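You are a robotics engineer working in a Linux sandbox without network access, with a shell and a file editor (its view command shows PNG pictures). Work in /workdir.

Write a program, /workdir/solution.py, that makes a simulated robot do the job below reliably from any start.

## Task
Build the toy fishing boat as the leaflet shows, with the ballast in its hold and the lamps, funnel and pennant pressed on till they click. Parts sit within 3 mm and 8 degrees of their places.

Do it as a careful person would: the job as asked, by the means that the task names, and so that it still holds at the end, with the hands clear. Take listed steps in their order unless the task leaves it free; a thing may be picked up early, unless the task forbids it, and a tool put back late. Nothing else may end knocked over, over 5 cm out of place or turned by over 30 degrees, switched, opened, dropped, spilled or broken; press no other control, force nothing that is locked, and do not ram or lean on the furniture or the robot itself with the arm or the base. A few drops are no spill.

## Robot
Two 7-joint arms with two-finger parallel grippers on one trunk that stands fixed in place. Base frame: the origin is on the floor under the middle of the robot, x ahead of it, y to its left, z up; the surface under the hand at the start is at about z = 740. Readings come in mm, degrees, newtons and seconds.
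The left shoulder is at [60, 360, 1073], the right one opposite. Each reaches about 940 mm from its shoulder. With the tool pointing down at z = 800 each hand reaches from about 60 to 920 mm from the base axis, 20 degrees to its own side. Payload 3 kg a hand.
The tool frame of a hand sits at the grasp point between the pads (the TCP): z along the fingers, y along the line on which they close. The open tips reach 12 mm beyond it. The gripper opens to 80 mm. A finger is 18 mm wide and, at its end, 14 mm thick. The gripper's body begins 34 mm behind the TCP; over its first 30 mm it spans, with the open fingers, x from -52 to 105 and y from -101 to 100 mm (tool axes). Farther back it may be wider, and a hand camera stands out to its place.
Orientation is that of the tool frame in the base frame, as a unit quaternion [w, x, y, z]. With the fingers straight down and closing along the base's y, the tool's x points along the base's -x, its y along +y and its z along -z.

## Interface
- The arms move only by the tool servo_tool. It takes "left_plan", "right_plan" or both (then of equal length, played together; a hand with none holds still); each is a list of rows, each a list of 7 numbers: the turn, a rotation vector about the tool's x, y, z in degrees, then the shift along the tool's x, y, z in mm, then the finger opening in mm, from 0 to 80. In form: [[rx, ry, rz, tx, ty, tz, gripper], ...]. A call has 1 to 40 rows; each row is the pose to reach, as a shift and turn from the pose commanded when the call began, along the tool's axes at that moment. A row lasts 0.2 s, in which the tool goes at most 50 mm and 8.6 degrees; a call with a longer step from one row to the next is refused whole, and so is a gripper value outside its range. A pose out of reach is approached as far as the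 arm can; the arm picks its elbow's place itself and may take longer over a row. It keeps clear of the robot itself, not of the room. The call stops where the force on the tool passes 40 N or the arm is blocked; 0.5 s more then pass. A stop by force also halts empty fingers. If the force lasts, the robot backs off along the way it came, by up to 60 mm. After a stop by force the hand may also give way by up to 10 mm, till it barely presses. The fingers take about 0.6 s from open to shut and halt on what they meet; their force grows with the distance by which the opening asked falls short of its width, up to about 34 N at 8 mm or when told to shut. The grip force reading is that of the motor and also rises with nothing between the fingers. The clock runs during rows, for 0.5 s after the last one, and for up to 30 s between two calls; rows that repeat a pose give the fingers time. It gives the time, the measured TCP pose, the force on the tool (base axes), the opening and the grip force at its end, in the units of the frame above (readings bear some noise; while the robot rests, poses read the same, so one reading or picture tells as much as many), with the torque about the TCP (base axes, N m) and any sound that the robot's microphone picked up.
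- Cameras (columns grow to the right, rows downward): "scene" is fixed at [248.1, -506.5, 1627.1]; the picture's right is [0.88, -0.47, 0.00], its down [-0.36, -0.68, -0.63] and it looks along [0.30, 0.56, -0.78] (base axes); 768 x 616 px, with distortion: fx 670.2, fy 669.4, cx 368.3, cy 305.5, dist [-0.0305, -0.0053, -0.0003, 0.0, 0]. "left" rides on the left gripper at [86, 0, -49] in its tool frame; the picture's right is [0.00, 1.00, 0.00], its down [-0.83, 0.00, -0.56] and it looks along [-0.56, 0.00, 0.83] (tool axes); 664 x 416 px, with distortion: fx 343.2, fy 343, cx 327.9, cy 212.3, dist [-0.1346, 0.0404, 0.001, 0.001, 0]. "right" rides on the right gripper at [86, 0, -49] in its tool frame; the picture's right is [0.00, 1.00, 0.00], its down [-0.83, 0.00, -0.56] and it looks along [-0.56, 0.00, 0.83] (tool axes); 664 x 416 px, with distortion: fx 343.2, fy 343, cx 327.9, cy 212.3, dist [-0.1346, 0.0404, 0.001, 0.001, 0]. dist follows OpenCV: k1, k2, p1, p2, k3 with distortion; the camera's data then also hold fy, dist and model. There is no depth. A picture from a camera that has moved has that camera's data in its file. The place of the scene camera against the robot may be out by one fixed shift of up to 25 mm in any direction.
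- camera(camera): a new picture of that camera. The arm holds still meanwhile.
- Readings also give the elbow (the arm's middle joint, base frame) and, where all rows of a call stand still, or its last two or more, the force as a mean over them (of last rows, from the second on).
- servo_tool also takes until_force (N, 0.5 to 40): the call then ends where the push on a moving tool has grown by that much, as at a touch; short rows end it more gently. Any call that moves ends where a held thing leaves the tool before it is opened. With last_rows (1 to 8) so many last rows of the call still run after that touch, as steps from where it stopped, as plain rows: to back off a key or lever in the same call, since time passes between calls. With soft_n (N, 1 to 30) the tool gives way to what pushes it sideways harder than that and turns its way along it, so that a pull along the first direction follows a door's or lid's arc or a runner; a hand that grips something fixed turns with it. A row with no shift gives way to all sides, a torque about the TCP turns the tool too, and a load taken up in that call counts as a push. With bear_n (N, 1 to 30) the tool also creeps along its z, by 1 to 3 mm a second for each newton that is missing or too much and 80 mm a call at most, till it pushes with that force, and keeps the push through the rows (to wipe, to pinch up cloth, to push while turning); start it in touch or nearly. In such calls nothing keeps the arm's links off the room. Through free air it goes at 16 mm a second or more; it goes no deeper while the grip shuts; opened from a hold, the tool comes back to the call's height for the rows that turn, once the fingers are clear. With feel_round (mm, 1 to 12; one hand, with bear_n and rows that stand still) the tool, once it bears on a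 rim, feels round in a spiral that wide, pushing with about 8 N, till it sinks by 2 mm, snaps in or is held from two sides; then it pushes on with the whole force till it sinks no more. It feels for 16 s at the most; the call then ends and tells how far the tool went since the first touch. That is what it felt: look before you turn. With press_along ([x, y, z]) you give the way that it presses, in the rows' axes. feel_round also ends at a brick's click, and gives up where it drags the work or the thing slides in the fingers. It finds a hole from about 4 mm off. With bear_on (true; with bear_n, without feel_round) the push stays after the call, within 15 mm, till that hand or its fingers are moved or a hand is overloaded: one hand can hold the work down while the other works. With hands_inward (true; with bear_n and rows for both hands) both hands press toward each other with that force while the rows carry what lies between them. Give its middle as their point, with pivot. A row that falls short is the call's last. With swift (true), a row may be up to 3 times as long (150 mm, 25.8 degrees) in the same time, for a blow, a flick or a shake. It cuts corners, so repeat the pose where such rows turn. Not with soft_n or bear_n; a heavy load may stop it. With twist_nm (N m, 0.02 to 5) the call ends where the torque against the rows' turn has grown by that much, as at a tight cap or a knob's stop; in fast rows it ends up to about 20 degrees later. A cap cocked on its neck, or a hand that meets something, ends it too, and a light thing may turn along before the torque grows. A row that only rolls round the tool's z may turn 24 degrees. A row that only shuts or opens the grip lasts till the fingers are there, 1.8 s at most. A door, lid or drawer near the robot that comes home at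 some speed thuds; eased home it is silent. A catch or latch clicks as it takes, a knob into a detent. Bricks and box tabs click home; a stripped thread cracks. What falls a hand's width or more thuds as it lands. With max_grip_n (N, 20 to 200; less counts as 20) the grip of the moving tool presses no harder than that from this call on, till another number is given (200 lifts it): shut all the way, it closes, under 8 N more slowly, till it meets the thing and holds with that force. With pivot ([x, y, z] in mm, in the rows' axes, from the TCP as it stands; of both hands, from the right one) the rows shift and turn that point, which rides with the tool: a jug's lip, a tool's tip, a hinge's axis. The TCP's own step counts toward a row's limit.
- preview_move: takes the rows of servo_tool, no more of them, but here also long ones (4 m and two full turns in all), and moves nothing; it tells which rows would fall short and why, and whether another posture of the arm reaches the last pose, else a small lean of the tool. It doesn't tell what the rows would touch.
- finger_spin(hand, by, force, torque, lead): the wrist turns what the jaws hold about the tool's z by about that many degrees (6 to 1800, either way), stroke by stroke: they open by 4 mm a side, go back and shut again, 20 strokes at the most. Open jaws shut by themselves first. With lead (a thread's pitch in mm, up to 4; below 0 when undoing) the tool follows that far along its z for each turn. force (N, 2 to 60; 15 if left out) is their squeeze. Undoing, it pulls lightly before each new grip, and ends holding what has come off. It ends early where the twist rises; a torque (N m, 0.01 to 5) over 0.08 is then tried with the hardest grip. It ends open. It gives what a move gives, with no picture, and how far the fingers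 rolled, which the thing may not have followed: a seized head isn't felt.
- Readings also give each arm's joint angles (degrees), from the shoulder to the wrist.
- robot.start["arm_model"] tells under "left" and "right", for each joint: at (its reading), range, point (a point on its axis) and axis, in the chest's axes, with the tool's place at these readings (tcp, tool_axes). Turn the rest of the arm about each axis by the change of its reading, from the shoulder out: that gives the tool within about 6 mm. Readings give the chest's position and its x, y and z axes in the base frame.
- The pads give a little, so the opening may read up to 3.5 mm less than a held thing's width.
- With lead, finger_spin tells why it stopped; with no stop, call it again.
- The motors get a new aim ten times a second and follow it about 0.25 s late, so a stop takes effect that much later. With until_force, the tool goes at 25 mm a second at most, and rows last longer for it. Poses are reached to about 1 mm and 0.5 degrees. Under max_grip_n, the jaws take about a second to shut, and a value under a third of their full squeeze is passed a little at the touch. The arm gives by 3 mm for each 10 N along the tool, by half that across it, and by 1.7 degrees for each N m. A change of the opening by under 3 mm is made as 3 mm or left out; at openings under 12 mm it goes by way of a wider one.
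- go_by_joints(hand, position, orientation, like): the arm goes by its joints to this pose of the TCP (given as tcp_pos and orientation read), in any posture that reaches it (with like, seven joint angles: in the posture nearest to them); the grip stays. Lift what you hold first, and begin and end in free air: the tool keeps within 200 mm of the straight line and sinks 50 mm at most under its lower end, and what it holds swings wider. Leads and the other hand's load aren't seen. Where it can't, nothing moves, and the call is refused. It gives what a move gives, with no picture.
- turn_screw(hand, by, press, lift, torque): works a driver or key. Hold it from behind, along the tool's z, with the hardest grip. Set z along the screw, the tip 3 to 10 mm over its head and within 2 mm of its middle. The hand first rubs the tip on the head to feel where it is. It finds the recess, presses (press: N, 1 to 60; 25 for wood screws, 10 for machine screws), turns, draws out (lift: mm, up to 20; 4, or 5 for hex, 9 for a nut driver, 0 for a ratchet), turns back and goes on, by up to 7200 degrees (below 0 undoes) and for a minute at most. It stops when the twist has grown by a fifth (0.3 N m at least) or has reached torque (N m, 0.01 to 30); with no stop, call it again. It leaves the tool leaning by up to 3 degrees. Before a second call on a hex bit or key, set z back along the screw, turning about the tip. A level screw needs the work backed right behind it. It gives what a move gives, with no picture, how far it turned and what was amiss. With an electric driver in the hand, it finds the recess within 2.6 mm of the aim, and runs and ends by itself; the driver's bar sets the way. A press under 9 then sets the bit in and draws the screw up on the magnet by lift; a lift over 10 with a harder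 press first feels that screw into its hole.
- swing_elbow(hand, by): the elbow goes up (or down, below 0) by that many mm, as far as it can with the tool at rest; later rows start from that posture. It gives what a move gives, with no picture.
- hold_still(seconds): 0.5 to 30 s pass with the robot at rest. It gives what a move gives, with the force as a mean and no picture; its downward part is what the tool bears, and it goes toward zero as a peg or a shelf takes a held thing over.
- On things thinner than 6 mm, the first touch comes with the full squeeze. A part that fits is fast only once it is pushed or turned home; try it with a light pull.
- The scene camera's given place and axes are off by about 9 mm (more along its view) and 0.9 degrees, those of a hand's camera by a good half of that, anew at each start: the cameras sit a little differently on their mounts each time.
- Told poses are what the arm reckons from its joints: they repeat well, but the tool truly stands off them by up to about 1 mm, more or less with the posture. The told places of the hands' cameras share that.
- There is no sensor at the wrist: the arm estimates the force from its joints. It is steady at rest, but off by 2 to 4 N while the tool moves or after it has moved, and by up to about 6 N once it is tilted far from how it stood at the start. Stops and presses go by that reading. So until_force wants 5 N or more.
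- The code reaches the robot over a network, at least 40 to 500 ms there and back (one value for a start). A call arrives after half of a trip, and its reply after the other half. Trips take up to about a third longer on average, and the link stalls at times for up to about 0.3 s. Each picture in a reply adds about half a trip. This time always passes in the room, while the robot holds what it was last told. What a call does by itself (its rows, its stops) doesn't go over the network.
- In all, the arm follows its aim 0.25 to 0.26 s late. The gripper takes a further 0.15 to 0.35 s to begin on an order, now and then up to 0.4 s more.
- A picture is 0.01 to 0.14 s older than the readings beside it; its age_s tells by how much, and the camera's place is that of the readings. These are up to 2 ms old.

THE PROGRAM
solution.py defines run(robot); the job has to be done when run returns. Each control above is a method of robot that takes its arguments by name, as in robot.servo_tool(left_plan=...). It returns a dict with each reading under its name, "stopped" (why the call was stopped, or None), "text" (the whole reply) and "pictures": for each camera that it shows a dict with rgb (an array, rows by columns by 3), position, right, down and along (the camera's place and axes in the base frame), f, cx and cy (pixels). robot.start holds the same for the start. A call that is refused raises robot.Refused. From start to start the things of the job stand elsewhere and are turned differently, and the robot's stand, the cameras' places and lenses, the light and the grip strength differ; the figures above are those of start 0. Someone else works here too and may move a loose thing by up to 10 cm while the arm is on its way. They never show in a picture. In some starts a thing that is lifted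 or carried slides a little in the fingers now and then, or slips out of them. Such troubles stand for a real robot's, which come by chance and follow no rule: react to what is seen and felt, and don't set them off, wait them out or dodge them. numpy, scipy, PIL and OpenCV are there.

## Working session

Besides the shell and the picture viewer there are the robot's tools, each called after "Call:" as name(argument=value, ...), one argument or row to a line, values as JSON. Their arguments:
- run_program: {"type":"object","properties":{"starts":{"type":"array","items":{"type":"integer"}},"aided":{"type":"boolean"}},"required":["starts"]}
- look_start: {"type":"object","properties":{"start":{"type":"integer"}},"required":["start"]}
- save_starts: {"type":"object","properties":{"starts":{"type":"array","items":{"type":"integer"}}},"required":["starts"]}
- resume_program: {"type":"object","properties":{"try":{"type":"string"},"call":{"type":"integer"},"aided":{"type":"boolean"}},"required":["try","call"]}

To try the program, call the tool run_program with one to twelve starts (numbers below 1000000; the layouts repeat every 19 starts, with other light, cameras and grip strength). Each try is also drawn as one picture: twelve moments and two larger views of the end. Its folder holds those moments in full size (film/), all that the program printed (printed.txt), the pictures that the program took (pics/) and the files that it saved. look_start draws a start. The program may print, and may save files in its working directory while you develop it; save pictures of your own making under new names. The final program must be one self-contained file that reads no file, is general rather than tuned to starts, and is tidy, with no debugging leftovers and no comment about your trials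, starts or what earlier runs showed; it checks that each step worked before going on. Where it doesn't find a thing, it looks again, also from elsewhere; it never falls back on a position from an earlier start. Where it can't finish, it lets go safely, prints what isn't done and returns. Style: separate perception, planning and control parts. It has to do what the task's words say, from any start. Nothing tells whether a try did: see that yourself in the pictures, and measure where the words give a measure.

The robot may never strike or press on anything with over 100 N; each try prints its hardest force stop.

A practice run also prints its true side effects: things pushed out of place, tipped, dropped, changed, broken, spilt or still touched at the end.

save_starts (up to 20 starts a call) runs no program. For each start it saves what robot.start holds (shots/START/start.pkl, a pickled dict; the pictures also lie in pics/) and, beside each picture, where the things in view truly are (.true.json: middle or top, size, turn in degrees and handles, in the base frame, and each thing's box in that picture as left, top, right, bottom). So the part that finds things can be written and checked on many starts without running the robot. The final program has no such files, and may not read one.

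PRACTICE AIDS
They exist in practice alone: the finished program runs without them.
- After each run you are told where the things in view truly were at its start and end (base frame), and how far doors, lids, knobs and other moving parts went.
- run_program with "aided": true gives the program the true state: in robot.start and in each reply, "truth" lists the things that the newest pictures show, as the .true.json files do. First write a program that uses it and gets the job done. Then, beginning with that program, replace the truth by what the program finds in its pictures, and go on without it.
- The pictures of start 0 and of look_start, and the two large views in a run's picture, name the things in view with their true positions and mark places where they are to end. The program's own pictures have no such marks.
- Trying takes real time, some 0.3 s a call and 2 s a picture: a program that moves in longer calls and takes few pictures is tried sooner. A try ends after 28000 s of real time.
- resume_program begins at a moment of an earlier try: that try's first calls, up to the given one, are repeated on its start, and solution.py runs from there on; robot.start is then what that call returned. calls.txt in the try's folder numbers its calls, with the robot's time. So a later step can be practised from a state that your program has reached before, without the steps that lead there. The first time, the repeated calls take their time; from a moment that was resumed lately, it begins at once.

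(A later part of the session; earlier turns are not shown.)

```bash
cd /workdir && cat src/3_perception.py
```

```text
# ======================================================================================
# Perception
# ======================================================================================

HULL, STAND, BLOCK, LEAFLET, PAGE = hull_shape(), stand_shape(), block_shape(), leaflet_shape(), page_shape()
COLOUR_RANGES = np.array(list(PALETTE.values()), np.float32)
NEIGHBOURS = np.array([(x, y, 0) for x, y in product((0, -1, 1), repeat=2)], float)
SURE = 0.5      # the least merit of a sighting that is believed
CAMERA_MOUNT = pose((85.9, 0, -48.8), rot('y', -34.22) @ rot('z', 90))


def finger_shape(opening):
    """Both fingers in the tool's frame."""
    fingers = Shape(50.0)
    for side in (-1, 1):
        def section(inner, outer, z):
            return rectangle(18, outer - inner, z, (0, side * (opening + inner + outer) / 2))
        fingers.add([section(1.4, 21, -9), section(1.4, 15, 12)], 'black', edges=False)
        fingers.add([section(14, 42, -40), section(1.4, 21, -9)], 'white', edges=False)
    return fingers


@dataclass(eq=False)
class Camera:
    """What is learnt about a hand camera: how far it sits off its told place, and its colour cast."""
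    error: np.ndarray = field(default_factory=lambda: np.zeros(6))
    cast: np.ndarray = None


class View:
    """A hand camera's picture, with the means to look up points of the room in it."""

    def __init__(self, picture, camera, opening):
        u, _, vt = np.linalg.svd(np.array([picture['right'], picture['down'], picture['along']]).T)
        self.camera, self.told = camera, pose(picture['position'], u @ vt)
        self.tool = self.told @ inv(CAMERA_MOUNT)
        self.rgb = np.asarray(picture['rgb'], np.uint8)
        self.size = np.array(self.rgb.shape[1::-1])
        self.focus = np.array([picture['f'], picture.get('fy', picture['f'])])
        self.centre = np.array([picture['cx'], picture['cy']])
        self.lens = picture.get('dist', (0, 0, 0, 0, 0))
        self.fingers = moved_solids(self.tool, finger_shape(opening).solids)
        self.light = cv2.GaussianBlur(255 * (self.rgb.astype(np.float32) / 255) ** 2.2, (0, 0), 0.6)
        self.tones = self._against_table()

    def _against_table(self):
        """Each pixel's hue, saturation and brightness, measured against the table around it."""
        red, green, blue = np.log(cv2.GaussianBlur(self.rgb.astype(np.float32), (0, 0), 0.8) + 16).transpose(2, 0, 1)
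        tones = np.dstack([red - green, blue - green, (red + green + blue) / 3])
        coarse = cv2.resize(tones, None, fx=0.125, fy=0.125, interpolation=cv2.INTER_AREA)
        clear_rows = int(0.72 * len(coarse))
        if self.camera.cast is None:
            casts = coarse[:clear_rows, :, :2].reshape(-1, 2)
            self.camera.cast = casts[cKDTree(casts).query_ball_point(casts, 0.015, return_length=True).argmax()]
        grey = norm(coarse[..., :2] - self.camera.cast, axis=2) < 0.03
        grey[clear_rows:] = False
        usual = np.r_[self.camera.cast, np.median(coarse[grey, 2] if grey.any() else coarse[..., 2])]
        grey = (grey & (abs(coarse[..., 2] - usual[2]) < 0.3)).astype(np.float32)[..., None]
        local = cv2.GaussianBlur((coarse - usual) * grey, (0, 0), 7) / (cv2.GaussianBlur(grey, (0, 0), 7)[..., None] + 0.05)
        tones -= cv2.resize((local + usual).astype(np.float32), tuple(self.size))
        return np.dstack([np.degrees(np.arctan2(tones[..., 1], tones[..., 0])), np.hypot(tones[..., 0], tones[..., 1]),
                          tones[..., 2]]).astype(np.float16)

    def match(self, pixels, colours):
        """How well the pixels fit the colours (indices into the palette), from 0 to 1."""
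        column, row = np.moveaxis(np.clip(np.rint(pixels), 0, self.size - 1).astype(int), -1, 0)
        hue, saturation, brightness = np.moveaxis(self.tones[row, column].astype(np.float32), -1, 0)
        (hue_low, hue_high), (low, high), (dark, bright) = np.moveaxis(COLOUR_RANGES[colours], (-2, -1), (0, 1))
        hue_margin = np.where(hue_high - hue_low < 360, (hue_high - hue_low) / 2 - abs(wrap(hue - (hue_low + hue_high) / 2)), 99)
        margins = (hue_margin / 10, (saturation - low) / (0.6 * abs(low)), (high - saturation) / (0.6 * high),
                   (brightness - dark) / 0.2, (bright - brightness) / 0.2)
        return np.clip(0.5 + np.min(margins, 0), 0, 1)

    @property
    def frame(self):
        return self.told @ twist(self.camera.error)

    @property
    def eye(self):
        return self.frame[:3, 3]

    def project(self, local):
        """The pixels of points in the camera's frame, and which of them are in the picture."""
        depth = np.maximum(local[..., 2], 1)
        x, y = local[..., 0] / depth, local[..., 1] / depth
        r2 = np.minimum(x * x + y * y, 4)
        k1, k2, p1, p2, k3 = self.lens
        scale = 1 + r2 * (k1 + r2 * (k2 + r2 * k3))
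        bent = np.stack([x * scale + 2 * p1 * x * y + p2 * (r2 + 2 * x * x),
                         y * scale + p1 * (r2 + 2 * y * y) + 2 * p2 * x * y], -1)
        pixels = bent * self.focus + self.centre
        return pixels, (depth > 20) & (r2 < 2.3) & (pixels > 4).all(-1) & (pixels < self.size - 5).all(-1)

    def pixels(self, points, blockers=None):
        """The pixels of points in the room, and which of them show."""
        pixels, shown = self.project(apply(inv(self.frame), points))
        if blockers is not None:
            shown[shown] = ~hidden(self.fingers + blockers, self.eye, points[shown], -1.0)
        return pixels, shown

    def nearest_edges(self, pixels, normals, reach, wooden):
        """How far along each normal the likeliest edge lies, in pixels, and how distinct it is."""
        steps = np.arange(-reach - 1, reach + 1.01, 0.5)
        lines = pixels[:, None] + normals[:, None] * steps[:, None]
        beside = (normals[:, ::-1] * [1, -1])[:, None]
        profile = sum(cv2.remap(self.light, (lines + k * beside).astype(np.float32), None, cv2.INTER_CUBIC,
                                borderMode=cv2.BORDER_REPLICATE) for k in (-1, 0, 1)) / 3
        red, blue = profile[wooden, :, :1], profile[wooden, :, 2:]
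        profile[wooden] = np.maximum(red - blue, 0.15 * red)
        slope = norm(profile[:, 2:] - profile[:, :-2], axis=2)
        contrast = slope / (2.2 * ((abs(profile[:, 1:-1]).max(2) + 3) / 255) ** 0.545)
        distinct = np.where(contrast > 5, contrast / (contrast + 15), 0)[:, 1:-1]
        peaks = (slope[:, 1:-1] >= slope[:, :-2]) & (slope[:, 1:-1] > slope[:, 2:])
        merit = peaks * distinct * np.exp(-(steps[2:-2] / reach) ** 2)
        rows, best = np.arange(len(pixels)), merit.argmax(1)
        a, b, c = (slope[rows, best + k] for k in range(3))
        fraction = np.clip(0.5 * (a - c) / np.minimum(a - 2 * b + c, -1e-6), -0.5, 0.5)
        return steps[best + 2] + fraction / 2, (peaks * distinct)[rows, best]


def edge_evidence(view, frame, shape, placed, blockers, reach):
    """For the shape's edges that show: points, pixels per mm of shift, pixels to go, weights."""
    edges, _ = shape.visible_edges(apply(inv(placed), frame[:3, 3]))
    points = apply(placed, edges[:, :3])
    local = apply(inv(frame), points)
    pixels, shown = view.project(local)
    shown[shown] = ~hidden(view.fingers + blockers, frame[:3, 3], points[shown], -1.0)
    if not shown.any():
        return np.zeros((0, 3)), np.zeros((0, 3)), np.zeros(0), np.zeros(0)
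    edges, points, local, pixels = edges[shown], points[shown], local[shown], pixels[shown]
    slopes = np.stack([(view.project(local + 0.01 * axis)[0] - pixels) / 0.01 for axis in frame[:3, :3]], -1)
    along = np.einsum('nij,nj->ni', slopes, edges[:, 3:6] @ placed[:3, :3].T)
    normals = unit(along)[:, ::-1] * [1, -1]
    offsets, weights = view.nearest_edges(pixels, normals, reach, edges[:, 13] > 0)
    seen_length = np.minimum(norm(along, axis=1) * shape.spacing / 2, 1)
    return points, np.einsum('ni,nij->nj', normals, slopes), offsets, weights * seen_length


def leverage(points, slopes, frame):
    """How a shift and turn in the frame's axes moves the points across their edges."""
    return np.c_[slopes @ frame[:3, :3], np.radians(np.cross(points - frame[:3, 3], slopes) @ frame[:3, :3])]


def fit(shape, start, views, spread, blockers, pivot=None, reaches=(5, 3, 2, 1.5), calibrate=False):
    """Moves the shape till its edges lie on those of the pictures.

    spread tells how far it may shift and turn in the pivot's axes. With calibrate, the cameras' errors are
    fitted too. Gives the pose and the share of its edges that were found.
    """
    pivot = pose(start[:3, 3]) if pivot is None else pivot
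    cameras = list(dict.fromkeys(view.camera for view in views)) if calibrate else []
    spreads = np.array([spread] + [(5, 5, 5, 0.6, 0.6, 0.6)] * len(cameras)
                       + [(0.3, 0.3, 0.3, 0.04, 0.04, 0.04) if len(views) > 2 else (0.05,) * 3 + (0.01,) * 3] * len(views))
    state = np.array([np.zeros(6)] + [camera.error for camera in cameras] + [np.zeros(6)] * len(views))
    stiffness, first_view, found = 1 / spreads.ravel() ** 2, 1 + len(cameras), 0.0
    for reach in reaches:
        placed = pivot @ twist(state[0]) @ inv(pivot) @ start
        rows, gaps, weights, allowed = [], [], [], []
        for i, view in enumerate(views):
            frame = view.frame @ twist(state[first_view + i])
            points, slopes, gap, weight = edge_evidence(view, frame, shape, placed, blockers, reach)
            row = np.zeros((len(points),) + state.shape)
            row[:, 0] = leverage(points, slopes, pose(state[0, :3] @ pivot[:3, :3].T) @ pivot)
            row[:, first_view + i] = -leverage(points, slopes, frame)
            if calibrate:
                row[:, 1 + cameras.index(view.camera)] = row[:, first_view + i]
            rows.append(row.reshape(len(points), state.size)), gaps.append(gap), weights.append(weight)
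            allowed.append(np.maximum(0.8, 0.4 * norm(slopes, axis=1)))
        rows, gaps, weights, allowed = map(np.concatenate, (rows, gaps, weights, allowed))
        if len(gaps) < 8:
            return placed, 0.0
        step = np.zeros(state.size)
        for softness in (0.6, 0.4, 0.3, 0.25, 0.25):
            trust = weights / (1 + ((gaps - rows @ step) / (softness * reach)) ** 2) ** 2
            step = np.linalg.solve(rows.T @ (rows * trust[:, None]) + np.diag(stiffness),
                                   rows.T @ (trust * gaps) - stiffness * state.ravel())
        state += step.reshape(state.shape)
        for camera, error in zip(cameras, state[1:]):
            camera.error = error.copy()
        found = np.mean((abs(gaps - rows @ step) < allowed) & (weights > 0))
    return pivot @ twist(state[0]) @ inv(pivot) @ start, found


def spread_out(start, middle, shifts, yaws):
    """The pose turned by every yaw about an upright through its own point, and moved by every shift."""
    middle = apply(start, middle)
    poses = np.array([[pose(middle, rot('z', yaw)) @ pose(-middle) @ start] * len(shifts) for yaw in yaws])
    poses[..., :3, 3] += shifts
    return poses


def colour_gain(shape, poses, views, most=160):
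    """For each pose, how much of the shape's image has the right colours, less what has not."""
    skin = shape.skin[::1 + len(shape.skin) // most]
    colours = skin[:, 6].astype(int)
    axes = np.swapaxes(poses[..., :3, :3], -1, -2)
    points, normals = skin[:, :3] @ axes + poses[..., None, :3, 3], skin[:, 3:6] @ axes
    gain = 0
    for view in views:
        pixels, shown = view.pixels(points)
        facing = np.maximum((unit(view.eye - points) * normals).sum(-1), 0)
        gain = gain + shown * facing * (view.match(pixels, colours) - 0.35)
    return gain @ np.bincount(colours)[colours] ** -0.5


def climb(shape, start, middle, views, reach, swing):
    """The pose near the start where the colours fit best, sought in ever smaller shifts and yaws."""
    for scale in (1, 1, 0.5, 0.5, 0.25, 0.12):
        near = spread_out(start, middle, NEIGHBOURS * reach * scale, np.unique([0, -swing * scale, swing * scale]))
        start = near.reshape(-1, 4, 4)[colour_gain(shape, near, views).argmax()]
    return start


def likeness(shape, placed, views, blockers, colour=None):
    """How well the shape's image has its colours, and its surroundings lack this colour, from 0 to 1."""
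    inside, outside = [np.zeros((0, 2))], [np.zeros(0)]
    for view in views:
        eye = apply(inv(placed), view.eye)
        skin, facing = shape.visible_skin(eye)
        pixels, shown = view.pixels(apply(placed, skin[:, :3]), blockers)
        lit = 0.4 + 0.6 * np.maximum(skin[:, 3:6] @ placed[2, :3], 0)
        inside.append(np.c_[view.match(pixels, skin[:, 6].astype(int)), facing * lit][shown])
        if colour:
            edges, bounding = shape.visible_edges(eye)
            rim = edges[bounding]
            side = unit(np.cross(rim[:, 3:6], eye - rim[:, :3]))
            beside = rim[:, :3] + 3.5 * side * np.sign((side * (rim[:, 6:9] + rim[:, 9:12])).sum(1))[:, None]
            beside = beside[~hidden(shape.solids, eye, 2 * beside - eye)]
            pixels, shown = view.pixels(apply(placed, beside), blockers)
            outside.append(view.match(pixels[shown], COLOURS.index(colour)))
    inside, outside = np.concatenate(inside), np.concatenate(outside)
    return inside[:, 0] @ inside[:, 1] / (inside[:, 1].sum() + 2) * (1 - outside.sum() / (len(outside) + 2))


def views_of(point, views, blockers, most=3):
    """The nearest views that show a point."""
    seeing = [view for view in views if view.pixels(np.array([point]), blockers)[1][0]]
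    return sorted(seeing, key=lambda view: norm(view.eye - point))[:most]


def colour_map(colour, views, area, floor, height, cell, blockers):
    """A level grid of points over the area, and how well each has the colour where no known thing is seen."""
    x, y = np.meshgrid(np.arange(*area[0], cell), np.arange(*area[1], cell), indexing='ij')
    points = np.stack([x, y, np.full(x.shape, height)], -1)
    looked = [view.pixels(points) for view in views]
    matches = np.array([view.match(pixels, COLOURS.index(colour)) * shown for view, (pixels, shown) in zip(views, looked)])
    likely, result = matches.max(0) > 0.3, np.zeros(x.shape, np.float32)
    rays = [(points[likely] - view.eye) * (view.eye[2] - floor - 2) / (view.eye[2] - height) for view in views]
    shown = np.array([view.pixels(view.eye + ray, blockers)[1] for view, ray in zip(views, rays)])
    result[likely] = (matches[:, likely] * shown).sum(0) / (shown.sum(0) + 0.3)
    return points, result


def likely_spots(points, patch, size, most=6):
    """The places where a colour map has a patch of this size, each with how much it stands out."""
    cells = size / norm(points[1, 0] - points[0, 0])
    inner, outer = (cv2.GaussianBlur(patch, (0, 0), k * cells, borderType=cv2.BORDER_REPLICATE) for k in (0.3, 0.9))
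    merit, spots = inner - outer, []
    while len(spots) < most and merit.max() > 0.03:
        spots.append((points.reshape(-1, 3)[merit.argmax()], merit.max()))
        merit[norm(points - spots[-1][0], axis=2) < size] = 0
    return spots


@dataclass
class Sighting:
    pose: np.ndarray
    edges: float = 0.0      # the share of its edges that were found
    colours: float = 0.0    # how well its colours fit

    @property
    def merit(self):
        return np.sqrt(self.edges * self.colours)


def best_of(sightings):
    return max(sightings, key=lambda sighting: sighting.merit)


def settle(shape, guess, views, blockers, colour=None, reach=5.0, lean=0.2):
    """Fits a thing that rests on a level surface, from up to reach pixels off, and judges the result."""
    placed, found = fit(shape, guess, views, (reach, reach, 1, lean, lean, 15), blockers,
                        pose(apply(guess, shape.middle)), np.geomspace(reach, 1.5, 2 + int(np.sqrt(reach) + 0.5)))
    return Sighting(placed, found, likeness(shape, placed, views, blockers, colour))


def search(shape, colour, rests, turns, views, area, blockers):
    """The best sighting of a shape in an area. Each rest is a pose that it may have there, but for place and yaw."""
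    patch, guesses, best = shape.skin[shape.skin[:, 6] == COLOURS.index(colour)], [], Sighting(np.eye(4))
    for rest in rests:
        middle = np.average(patch[:, :3], 0, np.maximum(patch[:, 3:6] @ rest[2, :3], 0.05))
        size = np.sqrt(np.prod(np.ptp(apply(rest, patch[:, :3]), axis=0)[:2]))
        alike = turns if rest[2, 2] > 0.9 else 1
        yaws = np.arange(0, 360 / alike, 15) if alike else np.zeros(1)
        floor, height = apply(rest, shape.corners)[:, 2].min(), apply(rest, middle)[2]
        for spot, merit in likely_spots(*colour_map(colour, views, area, floor, height, max(3, size / 12), blockers), size):
            near = views_of(spot, views, blockers)
            if near:
                poses = spread_out(pose(spot - apply(rest, middle)) @ rest, middle, NEIGHBOURS * 0.2 * size, yaws)
                gains = colour_gain(shape, poses, near) / (len(near) + 0.5)
                guesses.append((merit * gains.max(), poses.reshape(-1, 4, 4)[gains.argmax()], middle, size, alike, near))
    for _, start, middle, size, alike, near in sorted(guesses, key=lambda guess: -guess[0])[:3 + len(rests)]:
        start = climb(shape, start, middle, near, 0.12 * size, 8 * bool(alike))
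        found = [settle(shape, start, near, blockers, colour, 4 + size / 10)]
        if alike in (1, 2):
            other_way = spread_out(found[0].pose, shape.middle, NEIGHBOURS[:1], [180 / alike])[0, 0]
            found.append(settle(shape, other_way, near, blockers, colour, 4 + size / 10))
        best = best_of([best] + found)
        if best.merit > 0.76:
            break
    return best


def unlevel(part, level, views, blockers):
    """The best sighting of a part that leans, from a level guess at its pose."""
    middle, found = apply(level, part.shape.middle), []
    near = views_of(middle, views, blockers, 4)
    for lean in np.r_[np.zeros((1, 3)), circle(18, 0, corners=6)]:
        placed = pose(middle + 0.2 * norm(lean) * UP, turn(lean)) @ pose(-middle) @ level
        for _ in range(2):
            placed, edges = fit(part.shape, placed, near, (6, 6, 6, 15, 15, 15), blockers,
                                pose(apply(placed, part.shape.middle)), (10, 6, 4, 2.5, 1.5))
        found.append(Sighting(placed, 0.92 * edges, likeness(part.shape, placed, near, blockers, part.colour)))
    return best_of(found)


def find_leaflet(views):
    shifts = [(x, y, 0) for x, y in product(range(660, 1040, 20), range(-400, 450, 40))]
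    poses = spread_out(pose(TABLE_Z * UP), np.zeros(3), shifts, range(-20, 21, 5))
    gains = colour_gain(PAGE, poses, views)
    starts = [climb(PAGE, poses[i, gains[i].argmax()], np.zeros(3), views, 12, 2) for i in np.argsort(-gains.max(1))[:3]]
    return settle(PAGE, best_of(settle(PAGE, start, views, [], reach=16) for start in starts).pose, views, [], reach=12)


def find_clutter(views, blockers):
    """Points that fill the space over whatever is neither table nor a known thing."""
    x, y = np.meshgrid(np.arange(480, 1200, 8.0), np.arange(-900, 900, 8.0), indexing='ij')
    ground = np.stack([x, y, np.full(x.shape, TABLE_Z)], -1)
    seen, bare = np.zeros(x.shape), np.zeros(x.shape)
    for view in views:
        pixels, shown = view.pixels(ground, blockers)
        seen, bare = seen + shown, np.maximum(bare, shown * view.match(pixels, COLOURS.index('table')))
    taken = cv2.morphologyEx(np.uint8((seen > 0) & (bare < 0.3)), cv2.MORPH_OPEN, np.ones((6, 6)))
    rim = ground[(taken > cv2.erode(taken, np.ones((3, 3))))]
    return (rim[:, None] + np.arange(0, 260, 16)[:, None] * UP).reshape(-1, 3)


def find_in_hand(part, hold, view):
    """The part's pose in the tool's frame, sought from where it was gripped and from where it may have slid."""
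    def attempt(slide, swing, looseness):
        spread = np.array([1.0, 0.5, 0.5, 0.5, 1.5, 1.0]) * [looseness, 1, looseness, 1, 2 * looseness, 1]
        start = pose(-slide * UP) @ view.tool @ pose(axes=rot('y', swing)) @ hold
        placed, found = fit(part.shape, start, [view], spread, [], view.tool, (10, 6, 4, 2.5, 1.5))
        return Sighting(inv(view.tool) @ placed, found, likeness(part.shape, placed, [view], []))

    best = attempt(0, 0, 1)
    if best.merit < 0.72:
        slid = best_of(attempt(slide, swing, 3) for slide, swing in product((0, 3, 6, 9), (0, -8, 8)))
        best = slid if slid.merit > best.merit + 0.03 else best
    return best


def around(point, reach):
    return (point[0] - reach, point[0] + reach), (point[1] - reach, point[1] + reach)


class Scene:
    """What is known of the things in the room."""
    AREA = ((270, 1020), (-640, 700))

    def __init__(self):
        self.fixed = {}     # the hull, the leaflet and the mast's block: their poses by their shapes
        self.loose = {}     # the poses of loose parts
        self.fitted = {}    # the poses of fitted parts, on the hull
        self.clutter = np.zeros((0, 3))

    @property
    def hull(self):
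        return self.fixed[HULL]

    def things(self, without=None):
        things = list(self.fixed.items()) + ([(STAND, self.hull)] if HULL in self.fixed else [])
        things += [(part.shape, placed) for part, placed in self.loose.items()]
        things += [(part.shape, self.hull @ placed) for part, placed in self.fitted.items()]
        return [(shape, placed) for shape, placed in things if shape is not without]

    def blockers(self, without=None):
        return [solid for shape, placed in self.things(without) for solid in moved_solids(placed, shape.solids)]

    def obstacles(self, without=None):
        """Points on everything that stands about, each with the room to be added to it."""
        clouds = [(apply(placed, shape.cloud), 10 * (shape is LEAFLET)) for shape, placed in self.things(without)]
        return np.vstack([np.c_[cloud, np.full(len(cloud), room)] for cloud, room in clouds + [(self.clutter, 8)]])

    def seat(self, part):
        if part.on_mast:
            return self.hull @ self.fitted[self.mast] @ pose(part.seat)
        return self.hull @ pose(part.seat)

    @property
    def mast(self):
        return next(part for part in self.fitted if part.name == 'mast')

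    def find_hull(self, views):
        hull = search(HULL, 'wood', [pose((TABLE_Z + DECK_HEIGHT) * UP)], 1, views, self.AREA, [])
        leaflet = find_leaflet(views)
        self.fixed.update({shape: found.pose for shape, found in ((HULL, hull), (LEAFLET, leaflet)) if found.merit > 0.3})
        return HULL in self.fixed

    def calibrate(self, views):
        """Learns how the cameras sit on their mounts from many views of the hull."""
        self.fixed[HULL], found = fit(HULL, self.hull, views, (8, 8, 0.7, 0.1, 0.1, 3), [],
                                      reaches=(16, 10, 6, 4, 3, 2, 1.5, 1.5), calibrate=True)
        return found > 0.5

    def take_stock(self, parts, views):
        """Finds the parts, the larger ones first so that they aren't taken for smaller ones."""
        self.find_block(views, self.AREA)
        for part in sorted(parts, key=lambda part: -len(part.shape.skin) * part.shape.spacing ** 2):
            self.find(part, views, self.AREA)
        self.clutter = find_clutter(views, self.blockers())

    def find_block(self, views, area):
        block = search(BLOCK, 'wood', [pose(TABLE_Z * UP)], 4, views, area, self.blockers(BLOCK))
        if block.merit > SURE:
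            self.fixed[BLOCK] = block.pose

    def find(self, part, views, area, least=SURE):
        """Searches an area of the table for a loose part, and notes its pose if it is there."""
        rests = [raised(rest, TABLE_Z) for rest in part.rests]
        if part.name == 'mast':
            self.find_block(views, area)
            rests[0] = raised(rests[0], BLOCK_FLOOR)
        found = search(part.shape, part.colour, rests, part.turns, views, area, self.blockers(part.shape))
        if found.merit > max(least, SURE):
            self.loose[part] = found.pose
        return found.merit > max(least, SURE)

    def find_fallen(self, part, views, area):
        """Searches an area for a part that may lie on the stand or the boat, too, and may lean."""
        blockers, found = self.blockers(part.shape), []
        tops = {TABLE_Z, self.hull[2, 3] - 45, self.hull[2, 3]}
        tops |= {self.hull[2, 3] + apply(placed, other.shape.corners)[:, 2].max()
                 for other, placed in self.fitted.items() if other.name in ('deck house', 'roof')}
        for top in tops:
            level = search(part.shape, part.colour, [raised(rest, top) for rest in part.rests], part.turns, views, area, blockers)
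            if level.merit > 0.1:
                found += [level, unlevel(part, level.pose, views, blockers)]
        best = best_of(found + [Sighting(np.eye(4))])
        if best.merit > SURE:
            self.loose[part] = best.pose
        return best.merit > SURE

    def recognise(self, part, views):
        """Refines a loose part's pose, or finds it anew nearby; tells whether the newest view shows it."""
        blockers, known = self.blockers(part.shape), self.loose[part]
        found = settle(part.shape, known, views, blockers, part.colour, 8, 2 if part.name == 'mast' else 0.3)
        newest = settle(part.shape, found.pose, views[-1:], blockers, part.colour, 2)
        if newest.merit < 0.7 and newest.edges < 0.75 or len(views) == 1 and part.sides:
            if self.find(part, views[-1:], around(apply(known, part.shape.middle), 130), newest.merit + 0.05):
                del views[:-1]
                return True
        self.loose[part] = found.pose
        return newest.merit > SURE or newest.edges > 0.65

    def refresh(self, view, besides):
        """Follows up the other loose parts if they aren't where this view should show them."""
        for part, placed in list(self.loose.items()):
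            middle, blockers = apply(placed, part.shape.middle), self.blockers(part.shape)
            if part is not besides and view.pixels(apply(placed, part.shape.corners), blockers)[1].mean() > 0.7:
                if likeness(part.shape, placed, [view], blockers) < 0.25:
                    self.find(part, [view], around(middle, 150), 0.62)

    def track_hull(self, views, with_mast=False):
        """Refines the hull's pose, and the mast's on it, as these views show them."""
        hull, found = fit(HULL, self.hull, views, (2, 2, 1, 0.2, 0.2, 0.5), self.blockers(HULL), reaches=(6, 4, 2.5, 1.5))
        if found > 0.4:
            self.fixed[HULL] = hull
        if with_mast:
            mast, found = fit(self.mast.shape, self.hull @ self.fitted[self.mast], views, (0.7, 0.7, 0.3, 2, 2, 0.1),
                              self.blockers(self.mast.shape), reaches=(10, 6, 4, 2.5, 1.5))
            self.fitted[self.mast] = inv(self.hull) @ mast
        return found > 0.4

    def check_fitted(self, part, placed, views):
        """The sighting of a part near this pose on the boat."""
        blockers = self.blockers(part.shape)
        placed, found = fit(part.shape, placed, views, (2, 2, 1, 2, 2, 4), blockers, reaches=(6, 4, 2.5, 1.5))
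        return Sighting(placed, found, likeness(part.shape, placed, views, blockers))
```

```bash
cd /workdir && cat src/4_planning.py
```

```text
# ======================================================================================
# Planning
# ======================================================================================

SIDES = {'left': 1, 'right': -1}
LOOK_HEIGHTS = (105.0, 35.0)    # how far from a part the hand stops to look at it
GAPS = (14.0, 8.0, 3.6)         # how much wider than a part the fingers open, if there is room
PECKS = np.r_[np.zeros((2, 3)), circle(1.0, 0, corners=4), circle(1.6, 0, corners=6, phase=0.5), circle(2.6, 0, corners=8)]


class Kinematics:
    """One arm's joints, from the robot's model of it."""

    def __init__(self, model, chest):
        self.at, self.limits = np.array(model['at']), np.array(model['range']).T
        self.points, self.axes = apply(chest, model['point']), unit(np.array(model['axis']) @ chest[:3, :3].T)
        self.tool = chest @ pose(model['tcp'], np.array(model['tool_axes']).T)
        self.natural = np.array([0.0, 10, 0, 115, 0, 60, -45])

    def forward(self, joints):
        """For each row of joint angles: the tool's pose, and each joint's point and axis."""
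        frames, points, axes = np.tile(np.eye(4), (len(joints), 1, 1)), [], []
        for point, axis, angles in zip(self.points, self.axes, np.radians(joints - self.at).T[..., None, None]):
            points.append(frames[:, :3, :3] @ point + frames[:, :3, 3]), axes.append(frames[:, :3, :3] @ axis)
            screw = np.zeros((4, 4))
            screw[:3, :3] = [[0, -axis[2], axis[1]], [axis[2], 0, -axis[0]], [-axis[1], axis[0], 0]]
            screw[:3, 3] = -screw[:3, :3] @ point
            frames = frames @ (np.eye(4) + np.sin(angles) * screw + (1 - np.cos(angles)) * (screw @ screw))
        return frames @ self.tool, np.stack(points, 1), np.stack(axes, 1)

    def step(self, joints, goals, eagerness):
        """Joint angles nearer to the goals, and how far off they were."""
        tools, points, axes = self.forward(joints)
        error = np.c_[(goals[:, :3, 3] - tools[:, :3, 3]) / 5, turn_of(goals[:, :3, :3] @ tools[:, :3, :3].swapaxes(1, 2))]
        levers = np.concatenate([np.radians(np.cross(axes, tools[:, None, :3, 3] - points)) / 5, axes], 2)
        eager = levers * eagerness[:, None]
        change = (eager @ np.linalg.solve(levers.swapaxes(1, 2) @ eager + 0.002 * np.eye(6), error[..., None]))[..., 0]
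        return joints + change / np.maximum(1, abs(change[:, :6]).max(1, keepdims=True) / 25), norm(error, axis=1)

    def strain(self, joints):
        """A cost for being near the joints' limits, the stretched arm and the straight wrist; inf beyond them."""
        low, high = np.maximum(self.limits[0] + 5, [-999, -999, -999, 16, -999, 14, -999]), self.limits[1] - 5
        room = np.minimum(joints - low, high - joints)
        return np.where(room.min(1) > 0, (np.maximum(1 - room / [20, 15, 20, 25, 30, 15, 25], 0) ** 2).sum(1) * 4, np.inf)

    def solve(self, goals):
        """Natural postures for the tool's poses, and their strain."""
        joints = np.tile(self.natural, (len(goals), 1))
        for _ in range(20):
            joints, error = self.step(joints, goals, np.array([1, 1, 0.5, 1, 1, 1, 20]))
            joints[:, 3:] = np.clip(joints[:, 3:], [8, -170, 5, -999], [178, 170, 180, 999])
        joints[:, 6] = self.natural[6] + wrap(joints[:, 6] - self.natural[6])
        return joints, np.where(error < 0.5, self.strain(joints), np.inf)

    def follow(self, path, joints):
        """The postures that the arm goes through on a path, and the greatest strain on it."""
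        postures, joints, worst = [], np.array([joints], float), 0
        for tool in path:
            for _ in range(3):
                joints, error = self.step(joints, tool[None], np.array([1, 1, 1, 1, 1, 1, 2]))
            postures.append(joints[0])
            worst = max(worst, error[0])
        postures = np.array(postures)
        return postures, self.strain(postures[len(path) // 4:]).max() if worst < 1 else np.inf

    def balls(self, joints):
        """Balls that cover forearm and wrist, as rows of middle and radius."""
        tools, points, axes = self.forward(joints)
        elbow, wrist, flange = points[:, 3], points[:, 5], tools[:, :3, 3] - 207 * tools[:, :3, 2]
        middles = [(elbow + share * (wrist - elbow), 62) for share in np.linspace(0, 1, 9)]
        middles += [(wrist + 30 * side * axes[:, 5], 58) for side in (-1, 1)] + [((wrist + flange) / 2, 52)]
        middles += [(tools[:, :3, 3] - back * tools[:, :3, 2], 50) for back in (125, 165, 207, 260)]
        return np.vstack([np.c_[middle, np.full(len(middle), radius)] for middle, radius in middles])


def hand_boxes(shut, opened):
    """The hand's half at y > 0, its fingers swept between two openings: ranges of x, y and z, and room to keep."""
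    a, b = shut / 2, opened / 2
    return np.array([(-9, 9, a, b + 14, 7, 12, 0.6), (-9, 9, a, b + 14, -8, 7, 0.8), (-9, 9, a + 2, b + 20, -18, -8, 1.2),
                     (-10, 10, a + 8, b + 26, -34, -18, 1.5), (-19, 19, -1, 101, -62, -34, 2.5),
                     (-22, 22, -1, 101, -105, -62, 3), (-32, 32, -1, 92, -147, -105, 5), (-52, -19, -1, 17, -80, -45, 3),
                     (20, 82, -1, 6, -95, -66, 4), (73, 96, -1, 15, -80, -48.5, 3), (96, 106, -1, 15, -74, -59, 4)])


class Surroundings:
    """Tells how much room there is between the robot and a cloud of obstacles over the table."""
    PLENTY = 25.0

    def __init__(self, obstacles, caution=1.0):
        self.points, self.extra, self.caution = obstacles[:, :3], obstacles[:, 3] * caution, caution
        self.tree = cKDTree(self.points)

    def for_hand(self, tool, shut, opened):
        """The room of each of the hand's boxes."""
        boxes = hand_boxes(shut, opened)
        middles, halves = (boxes[:, 1:6:2] + boxes[:, 0:6:2]) / 2, (boxes[:, 1:6:2] - boxes[:, 0:6:2]) / 2
        near = np.array(self.tree.query_ball_point(apply(tool, (0, 0, -70)), 150, return_sorted=False), int)
        local = (self.points[near] - tool[:3, 3]) @ tool[:3, :3]
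        local[:, 1] = abs(local[:, 1])
        close = (local[:, 2] < 12 + self.PLENTY) & (local[:, 0] > -85) & ((local[:, 1] < 50) | (abs(local[:, 0]) < 60))
        gaps = norm(np.maximum(abs(local[close, None] - middles) - halves, 0), axis=2) - self.extra[near[close], None]
        up = np.array([tool[2, 0], -abs(tool[2, 1]), tool[2, 2]])
        heights = tool[2, 3] + middles @ up - halves @ abs(up) - TABLE_Z
        return np.minimum((gaps - boxes[:, 6]).min(0, initial=self.PLENTY), heights - boxes[:, 6])

    def for_balls(self, balls):
        distances, nearest = self.tree.query(balls[:, :3], distance_upper_bound=balls[:, 3].max() + 2 * self.PLENTY)
        gaps = np.minimum(distances - np.r_[self.extra, 0][nearest], balls[:, 2] - TABLE_Z) - balls[:, 3]
        return gaps.min(initial=self.PLENTY)


@dataclass(eq=False)
class Move:
    """One pick and put."""
    side: str
    part: Part
    grip: Grip
    span: float                 # the part's width between the fingers before they turn it
    hold: np.ndarray            # the part's pose in the tool's frame
    start: np.ndarray           # the part's poses before and after
    cost: float
    goal: np.ndarray = None
    final: bool = False

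    @property
    def pick(self):
        return self.start @ inv(self.hold)

    @property
    def put(self):
        return self.goal @ inv(self.hold)

    @property
    def load(self):
        return apply(self.hold, self.part.shape.cloud[::7])

    @property
    def approach(self):
        """Poses that the hand passes near the pick, or near the put once that is chosen: the nearest first."""
        if self.goal is None:
            return [backed(self.pick, distance) for distance in (0, 12, 35, 70, LOOK_HEIGHTS[0])]
        heights = np.linspace(0, 50 + self.part.lead * self.final, 5)
        return [backed(self.put, distance) for distance in (0, 20, 50)] + [raised(self.put, h) for h in heights[1:]]


def backed(tool, distance):
    return tool @ pose((0, 0, -distance))


def upright(placed):
    return bool(placed[2, 2] > 0.85)


def differs(part, a, b):
    """Whether two poses of a part are so far apart that a plan for one won't do for the other."""
    shift = norm(apply(a, part.shape.middle) - apply(b, part.shape.middle))
    return shift > 8 or norm(turn_of(a @ inv(b))) > 10


def centred(hold, grip):
    """The hold once the fingers have pushed the part to their middle."""
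    return pose((0, -apply(hold, grip.point)[1], 0)) @ hold


def looking_at(point, yaw, tilt, distance):
    """The tool's pose from which its camera sees a point straight ahead."""
    return pose(point, aim(yaw, tilt)) @ pose(-apply(CAMERA_MOUNT, (0, 0, distance)))


def closing_lines(grip, placed, fine):
    """The lines on which the fingers may shut at a grip, both ways round, if they are level enough."""
    axis = placed[:3, :3] @ (grip.across or grip.around)
    if grip.across:
        lines = [axis, -axis]
    else:
        first = placed[:3, 0] if abs(axis[2]) > 0.99 else unit(np.cross(axis, UP))
        lines = [turn(angle * axis) @ first for angle in np.arange(0, 360, 7.5 if fine else 15)]
    return [line for line in lines if abs(line[2]) < 0.65]


def picks(part, placed, tilts, skews=(0,), rises=(0,), fine=False):
    """The ways to take a part where it rests. Fingers that come askew turn it a little as they shut."""
    bottom = max(apply(placed, part.shape.corners)[:, 2].min(), TABLE_Z)
    for rank, grip in enumerate(part.grips):
        point, lines = apply(placed, grip.point), closing_lines(grip, placed, fine)
        floors = [(UP, point[2] - bottom)] + [(placed[:3, 2], grip.point[2] - grip.floor)] * upright(placed)
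        all_round = not grip.across and abs(placed[2, :3] @ grip.around) > 0.9
        for line, tilt, skew, rise in product(lines, tilts, (0,) if all_round else skews, rises):
            up = unit(UP - line * line[2])
            axes = np.array([np.cross(up, line), line, -up]).T @ rot('y', tilt)
            tips = (9, (grip.width + GAPS[1]) / 2 + 14, 12)
            lift = rise + max(0, *((1.5 + abs(normal @ axes) @ tips - room) / (normal @ up) for normal, room in floors))
            skew /= 2 if grip.across else 1
            if lift * abs(up @ axes[:, 2]) < 10 and lift * abs(up @ axes[:, 0]) < 7.2:
                start = pose(point, rot('z', skew)) @ pose(-point) @ placed
                hold = inv(pose(point + lift * up, axes)) @ placed
                span = (grip.width + 18 * np.sin(np.radians(abs(skew)))) / np.cos(np.radians(skew))
                cost = 0.3 * rank + 5 * abs(line[2]) + abs(skew) / 8 + rise / 3
                yield from ((Move(side, part, grip, span, hold, start, cost), tilt) for side in SIDES)


def split(tool):
    """A tool pose as place, lean from straight down (a rotation vector) and yaw."""
    lean = unit(np.cross(-UP, tool[:3, 2])) * angle_between(-UP, tool[:3, 2])
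    return np.r_[tool[:3, 3], lean, heading((turn(-lean) @ tool[:3, :3] @ DOWN)[:, 0])]


def through(stations, step=30.0):
    """Tool poses along straight legs between stations, which are given as split() gives them."""
    path = []
    for a, b in zip(stations, stations[1:]):
        rows = int(np.ceil(max(norm((b - a)[:3]) / step, (norm((b - a)[3:6]) + abs(b[6] - a[6])) / 7)))
        path += [pose(v[:3], turn(v[3:6]) @ aim(v[6])) for v in np.linspace(a, b, rows + 1)[1:]]
    return path


def ways(first, last, shoulder, low):
    """Lists of stations between two, the lowest first. Low ways keep near the table till they have to climb."""
    def station(place, height, turned):
        return np.r_[place[:2], height, turned[3:]]

    top, distance = max(first[2], last[2]), norm((first - last)[:2])
    for rise, stop in product((0, 25), (80, 130, 190)) if low and last[2] > first[2] + 25 else ():
        foot = last + (first - last) * min(stop / max(distance, 1), 1)
        yield [first, station(first, first[2] + rise, first), station(foot, first[2] + rise, last),
               station(foot, top + rise, last), station(last, top + rise, last), last]
    for rise, pull in ((0, 0), (20, 0), (40, 0), (70, 0), (35, 70), (110, 0), (80, 130), (150, 70), (200, 150)):
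        tops = [station(end[:2] + pull * unit(shoulder[:2] - end[:2]), top + rise, end) for end in (first, last)]
        yield [first] + tops + [last]


class Planner:
    """Chooses how to move a part, and the hand's way through the air."""

    def __init__(self, kinematics, scene):
        self.kinematics, self.scene = kinematics, scene

    @staticmethod
    def parking(side):
        return pose((370, 420 * SIDES[side], 1100), aim(0))

    @staticmethod
    def twisted(joints):
        return abs(joints[2]) > 50 or abs(joints[4]) > 110 or joints[5] < 5

    @staticmethod
    def overlooks(side):
        """Tool poses from which the camera sees this side's half of the table."""
        places = {'left': ((430, 350), (690, 350), (670, 130), (430, 110)),
                  'right': ((430, -280), (690, -280), (660, -60), (430, -20))}
        return [pose((x, y, 1070), aim(0, 15)) for x, y in places[side]]

    def hull_views(self, side):
        return [looking_at(self.scene.hull[:3, 3], yaw * SIDES[side], tilt, 250)
                for yaw, tilt in ((45, -10), (-90, 0), (-170, 30))]

    def views_around(self, side, point):
        """A few reachable tool poses from which the camera sees the table around a point."""
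        tools = np.array([looking_at(np.r_[point[:2], TABLE_Z], yaw, tilt, 330)
                          for tilt, yaw in product((25, 5, -15), (0, -60, 60, -120, 120))])
        room, (joints, strains) = self.surroundings(side), self.kinematics[side].solve(tools)
        return [tool for tool, strain in zip(tools, strains) if strain < 5 and room.for_hand(tool, 0, 80).min() > 15][:3]

    def surroundings(self, side, without=None, caution=1.0):
        other = self.parking('left' if side == 'right' else 'right')
        hand = list(product(range(-50, 110, 30), range(-100, 101, 25), range(-300, 20, 30)))
        hand = np.c_[apply(other, hand), np.full(len(hand), 15)]
        return Surroundings(np.r_[self.scene.obstacles(without), hand], caution)

    def next_move(self, part):
        """The move that fits the part, or else the first of those that make that possible."""
        for caution in (1.0, 0.3):
            rooms = {side: self.surroundings(side, part.shape, caution) for side in SIDES}
            move = self.first_move(part, self.scene.loose[part], rooms)
            if move:
                return move
        return None

    def first_move(self, part, placed, rooms, may_shift=True):
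        """Fits an upright part and stands up a lying one; shifts it first where that is much the easier way."""
        best = self.completed(self.fittings(part, placed, rooms) if upright(placed) else self.erections(part, placed, rooms), rooms)
        if may_shift and (best is None or best.cost > (10 if upright(placed) else 18)):
            shift = self.completed(self.shifts(part, placed, rooms), rooms)
            if shift and (best is None or shift.cost < best.cost):
                return shift
        return best

    def completed(self, moves, rooms):
        """The first of the moves from which the rest can be done, with the cost of that rest."""
        for move in islice(moves, 6):
            if move.final:
                return move
            after = self.first_move(move.part, move.part.settled(move.goal), rooms, False)
            if after:
                return replace(move, cost=move.cost + after.cost + 2)
        return None

    def fittings(self, part, placed, rooms):
        yaws = np.arange(0, 360, 360 / (part.turns or 24))
        goals = [(self.scene.seat(part) @ pose(axes=rot('z', yaw)), 0) for yaw in yaws]
        moves = [replace(move, final=True, cost=move.cost + abs(tilt) / 9)
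                 for move, tilt in picks(part, placed, (0, 12, -12, 24, -24), rises=(0, 3))]
        return self.cheapest(moves, lambda move: goals, rooms)

    def erections(self, part, placed, rooms):
        """Moves that stand a lying part up: the fingers turn it, and it drops the last few degrees."""
        spots = self.spots(part, placed)

        def goals(move):
            erect = np.degrees(np.arctan2(move.hold[0, 2], -move.hold[2, 2]))
            tilts = [(erect - np.sign(erect) * short, short ** 2 / 90) for short in range(0, 21, 4)]
            return [(raised(on_table(part, aim(yaw, tilt) @ move.hold[:3, :3], spot), 1.5), cost + detour)
                    for (tilt, cost), (spot, detour), yaw in product(tilts, spots, range(0, 360, 30)) if -34 < tilt < 53]

        moves = [move for move, _ in picks(part, placed, (-33, -29, -24, 40, 46, 51)) if abs(move.hold[1, 2]) < 0.2]
        return self.cheapest(moves, goals, rooms)

    def shifts(self, part, placed, rooms):
        """Moves that lay a part, as it rests, where it is easier to reach. The mast stands only in its block."""
        goals = self.layings(part, placed)
        if rooms['left'].caution < 1:
            ways = picks(part, placed, range(-32, 50, 8), range(-30, 31, 6), (0, 3, 6), fine=True)
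        else:
            ways = picks(part, placed, (0, 15, -15, 30, -30, 42), (0, -12, 12, -24, 24))
        moves = [replace(move, cost=move.cost + abs(tilt) / 12) for move, tilt in ways]
        return self.cheapest([] if part.name == 'mast' and upright(placed) else moves, lambda move: goals, rooms)

    def layings(self, part, placed):
        """Poses on the table in which the part has about the same side up as now, each with a cost."""
        axes = part.settled(placed)[:3, :3]
        return [(on_table(part, rot('z', yaw) @ axes, spot), detour)
                for (spot, detour), yaw in product(self.spots(part, placed), range(0, 360, 45))]

    def way_out(self, move, tool):
        """A move that puts a held part back on the table."""
        rooms = {move.side: self.surroundings(move.side, caution=0.3)}
        moves = [replace(move, goal=goal, cost=cost, final=False) for goal, cost in self.layings(move.part, tool @ move.hold)]
        return next(self.cheapest(moves, None, rooms), None)

    def spots(self, part, placed):
        """A few free places on the table that are in easy reach, each with a cost."""
        grid = np.array(list(product(range(380, 640, 35), self.scene.hull[1, 3] + np.arange(-420, 421, 35))))
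        room = cKDTree(self.scene.obstacles(part.shape)[::3, :2]).query(grid)[0] - norm(part.shape.corners[:, :2], axis=1).max()
        ways = norm(grid - placed[:2, 3], axis=1) + norm(grid - self.scene.seat(part)[:2, 3], axis=1)
        costs = ways / 400 + np.maximum(130 - room, 0) / 30 + np.maximum(430 - grid[:, 0], 0) / 60
        costs, chosen = np.where(room > 35, costs, np.inf), []
        while len(chosen) < 4 and costs.min() < np.inf:
            chosen.append((grid[costs.argmin()], costs.min()))
            costs[norm(grid - chosen[-1][0], axis=1) < 110] = np.inf
        return [(spot, cost - chosen[0][1]) for spot, cost in chosen]

    def cheapest(self, moves, goals, rooms):
        """Whole moves that the arms can make, the cheapest first; picks are given their goals as they come up."""
        queue, order, expanded = [], count(), set()

        def enter(batch):
            for side, kinematics in self.kinematics.items():
                own = [move for move in batch if move.side == side]
                if own:
                    joints, strains = kinematics.solve(np.array([move.approach[i] for move in own for i in (0, -1)]))
                    for move, postures, strain in zip(own, joints.reshape(-1, 2, 7), strains.reshape(-1, 2) @ (0.7, 0.3)):
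                        across = max(-SIDES[side] * move.approach[0][1, 3] - 120, 0) / 80
                        heappush(queue, (move.cost + strain + across, next(order), move, postures))

        enter(moves)
        while queue and queue[0][0] < np.inf:
            cost, _, move, postures = heappop(queue)
            spins = move.part.turns == 0 and upright(move.start)
            kind = (move.side, move.grip, tuple((move.hold[:3, 2] if spins else move.hold.ravel()).round(1)))
            if move.goal is None and kind in expanded:
                continue
            if postures is not None:
                heappush(queue, (cost + self.tightness(move, postures, rooms[move.side]), next(order), move, None))
            elif move.goal is None:
                expanded.add(kind)
                enter([replace(move, goal=goal, cost=cost + extra) for goal, extra in goals(move)])
            else:
                yield replace(move, cost=cost)

    def tightness(self, move, postures, room):
        """A cost for little room at the move's pick or put and on the way there; inf if there is none."""
        width, passed = move.grip.width, move.approach
        sunk = move.goal is not None and move.final and move.part.seat[2] < -10
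        opened = move.span + (GAPS[2] if sunk or room.caution < 1 else GAPS[1])
        least = np.r_[room.for_hand(passed[0], width, opened), room.for_balls(self.kinematics[move.side].balls(postures))]
        least[-1] -= 8 * room.caution
        for tool in passed[1:]:
            if least.min() > 0:
                least[:-1] = np.minimum(least[:-1], room.for_hand(tool, width, opened))
        if least.min() > 0 and move.goal is None:
            own = Surroundings(np.c_[apply(move.start, move.part.shape.cloud), np.zeros(len(move.part.shape.cloud))])
            least = least * min(own.for_hand(tool, width + 3, opened).min() > 0 for tool in passed[:3])
        if least.min() <= 0:
            return np.inf
        return 3 * max(1 - least[1:4].min() / 4, 0) ** 2 + 4 * max(1 - least[4:].min() / 10, 0) ** 2

    def opening(self, move, tool, width):
        """How wide the fingers may open around the part, with the tool at this pose."""
        room = self.surroundings(move.side, move.part.shape, 0.3)
        gap = next((gap for gap in GAPS if min(room.for_hand(backed(tool, distance), width, width + gap)[1:4].min()
                                               for distance in (0, 15, 35)) > gap / 10), GAPS[-1])
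        return min(80.0, width + gap)

    def route(self, side, start, joints, goal, opening, load=None):
        """A path through the air, as low as leaves room; load is the points of a held part in the tool's frame."""
        kinematics, room, found = self.kinematics[side], self.surroundings(side), []

        def room_at(tool):
            least = room.for_hand(tool, 0, opening).min()
            return least if load is None else min(least, room.for_balls(np.c_[apply(tool, load), np.zeros(len(load))]))

        wanted = min(18 if load is None else 11, room_at(start) - 1, room_at(goal) - 1)
        first, last = split(start), split(goal)
        short_way = wrap(last[6] - first[6])
        for winding in (short_way, short_way - 360 * np.sign(short_way)):
            last[6] = first[6] + winding
            for stations in ways(first, last, kinematics.points[0], low=load is not None):
                path = through(stations) or [goal]
                postures, strain = kinematics.follow(path, joints)
                if not kinematics.limits[0, 6] < postures[-1, 6] < kinematics.limits[1, 6]:
                    break
                if strain < np.inf:
                    least = min([room.for_balls(kinematics.balls(postures))] + [room_at(tool) for tool in path])
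                    if least >= wanted:
                        return path
                    found.append((least, path))
        least, path = max(found, key=lambda option: option[0], default=(0, None))
        return path if least > min(wanted, 3) else None
```

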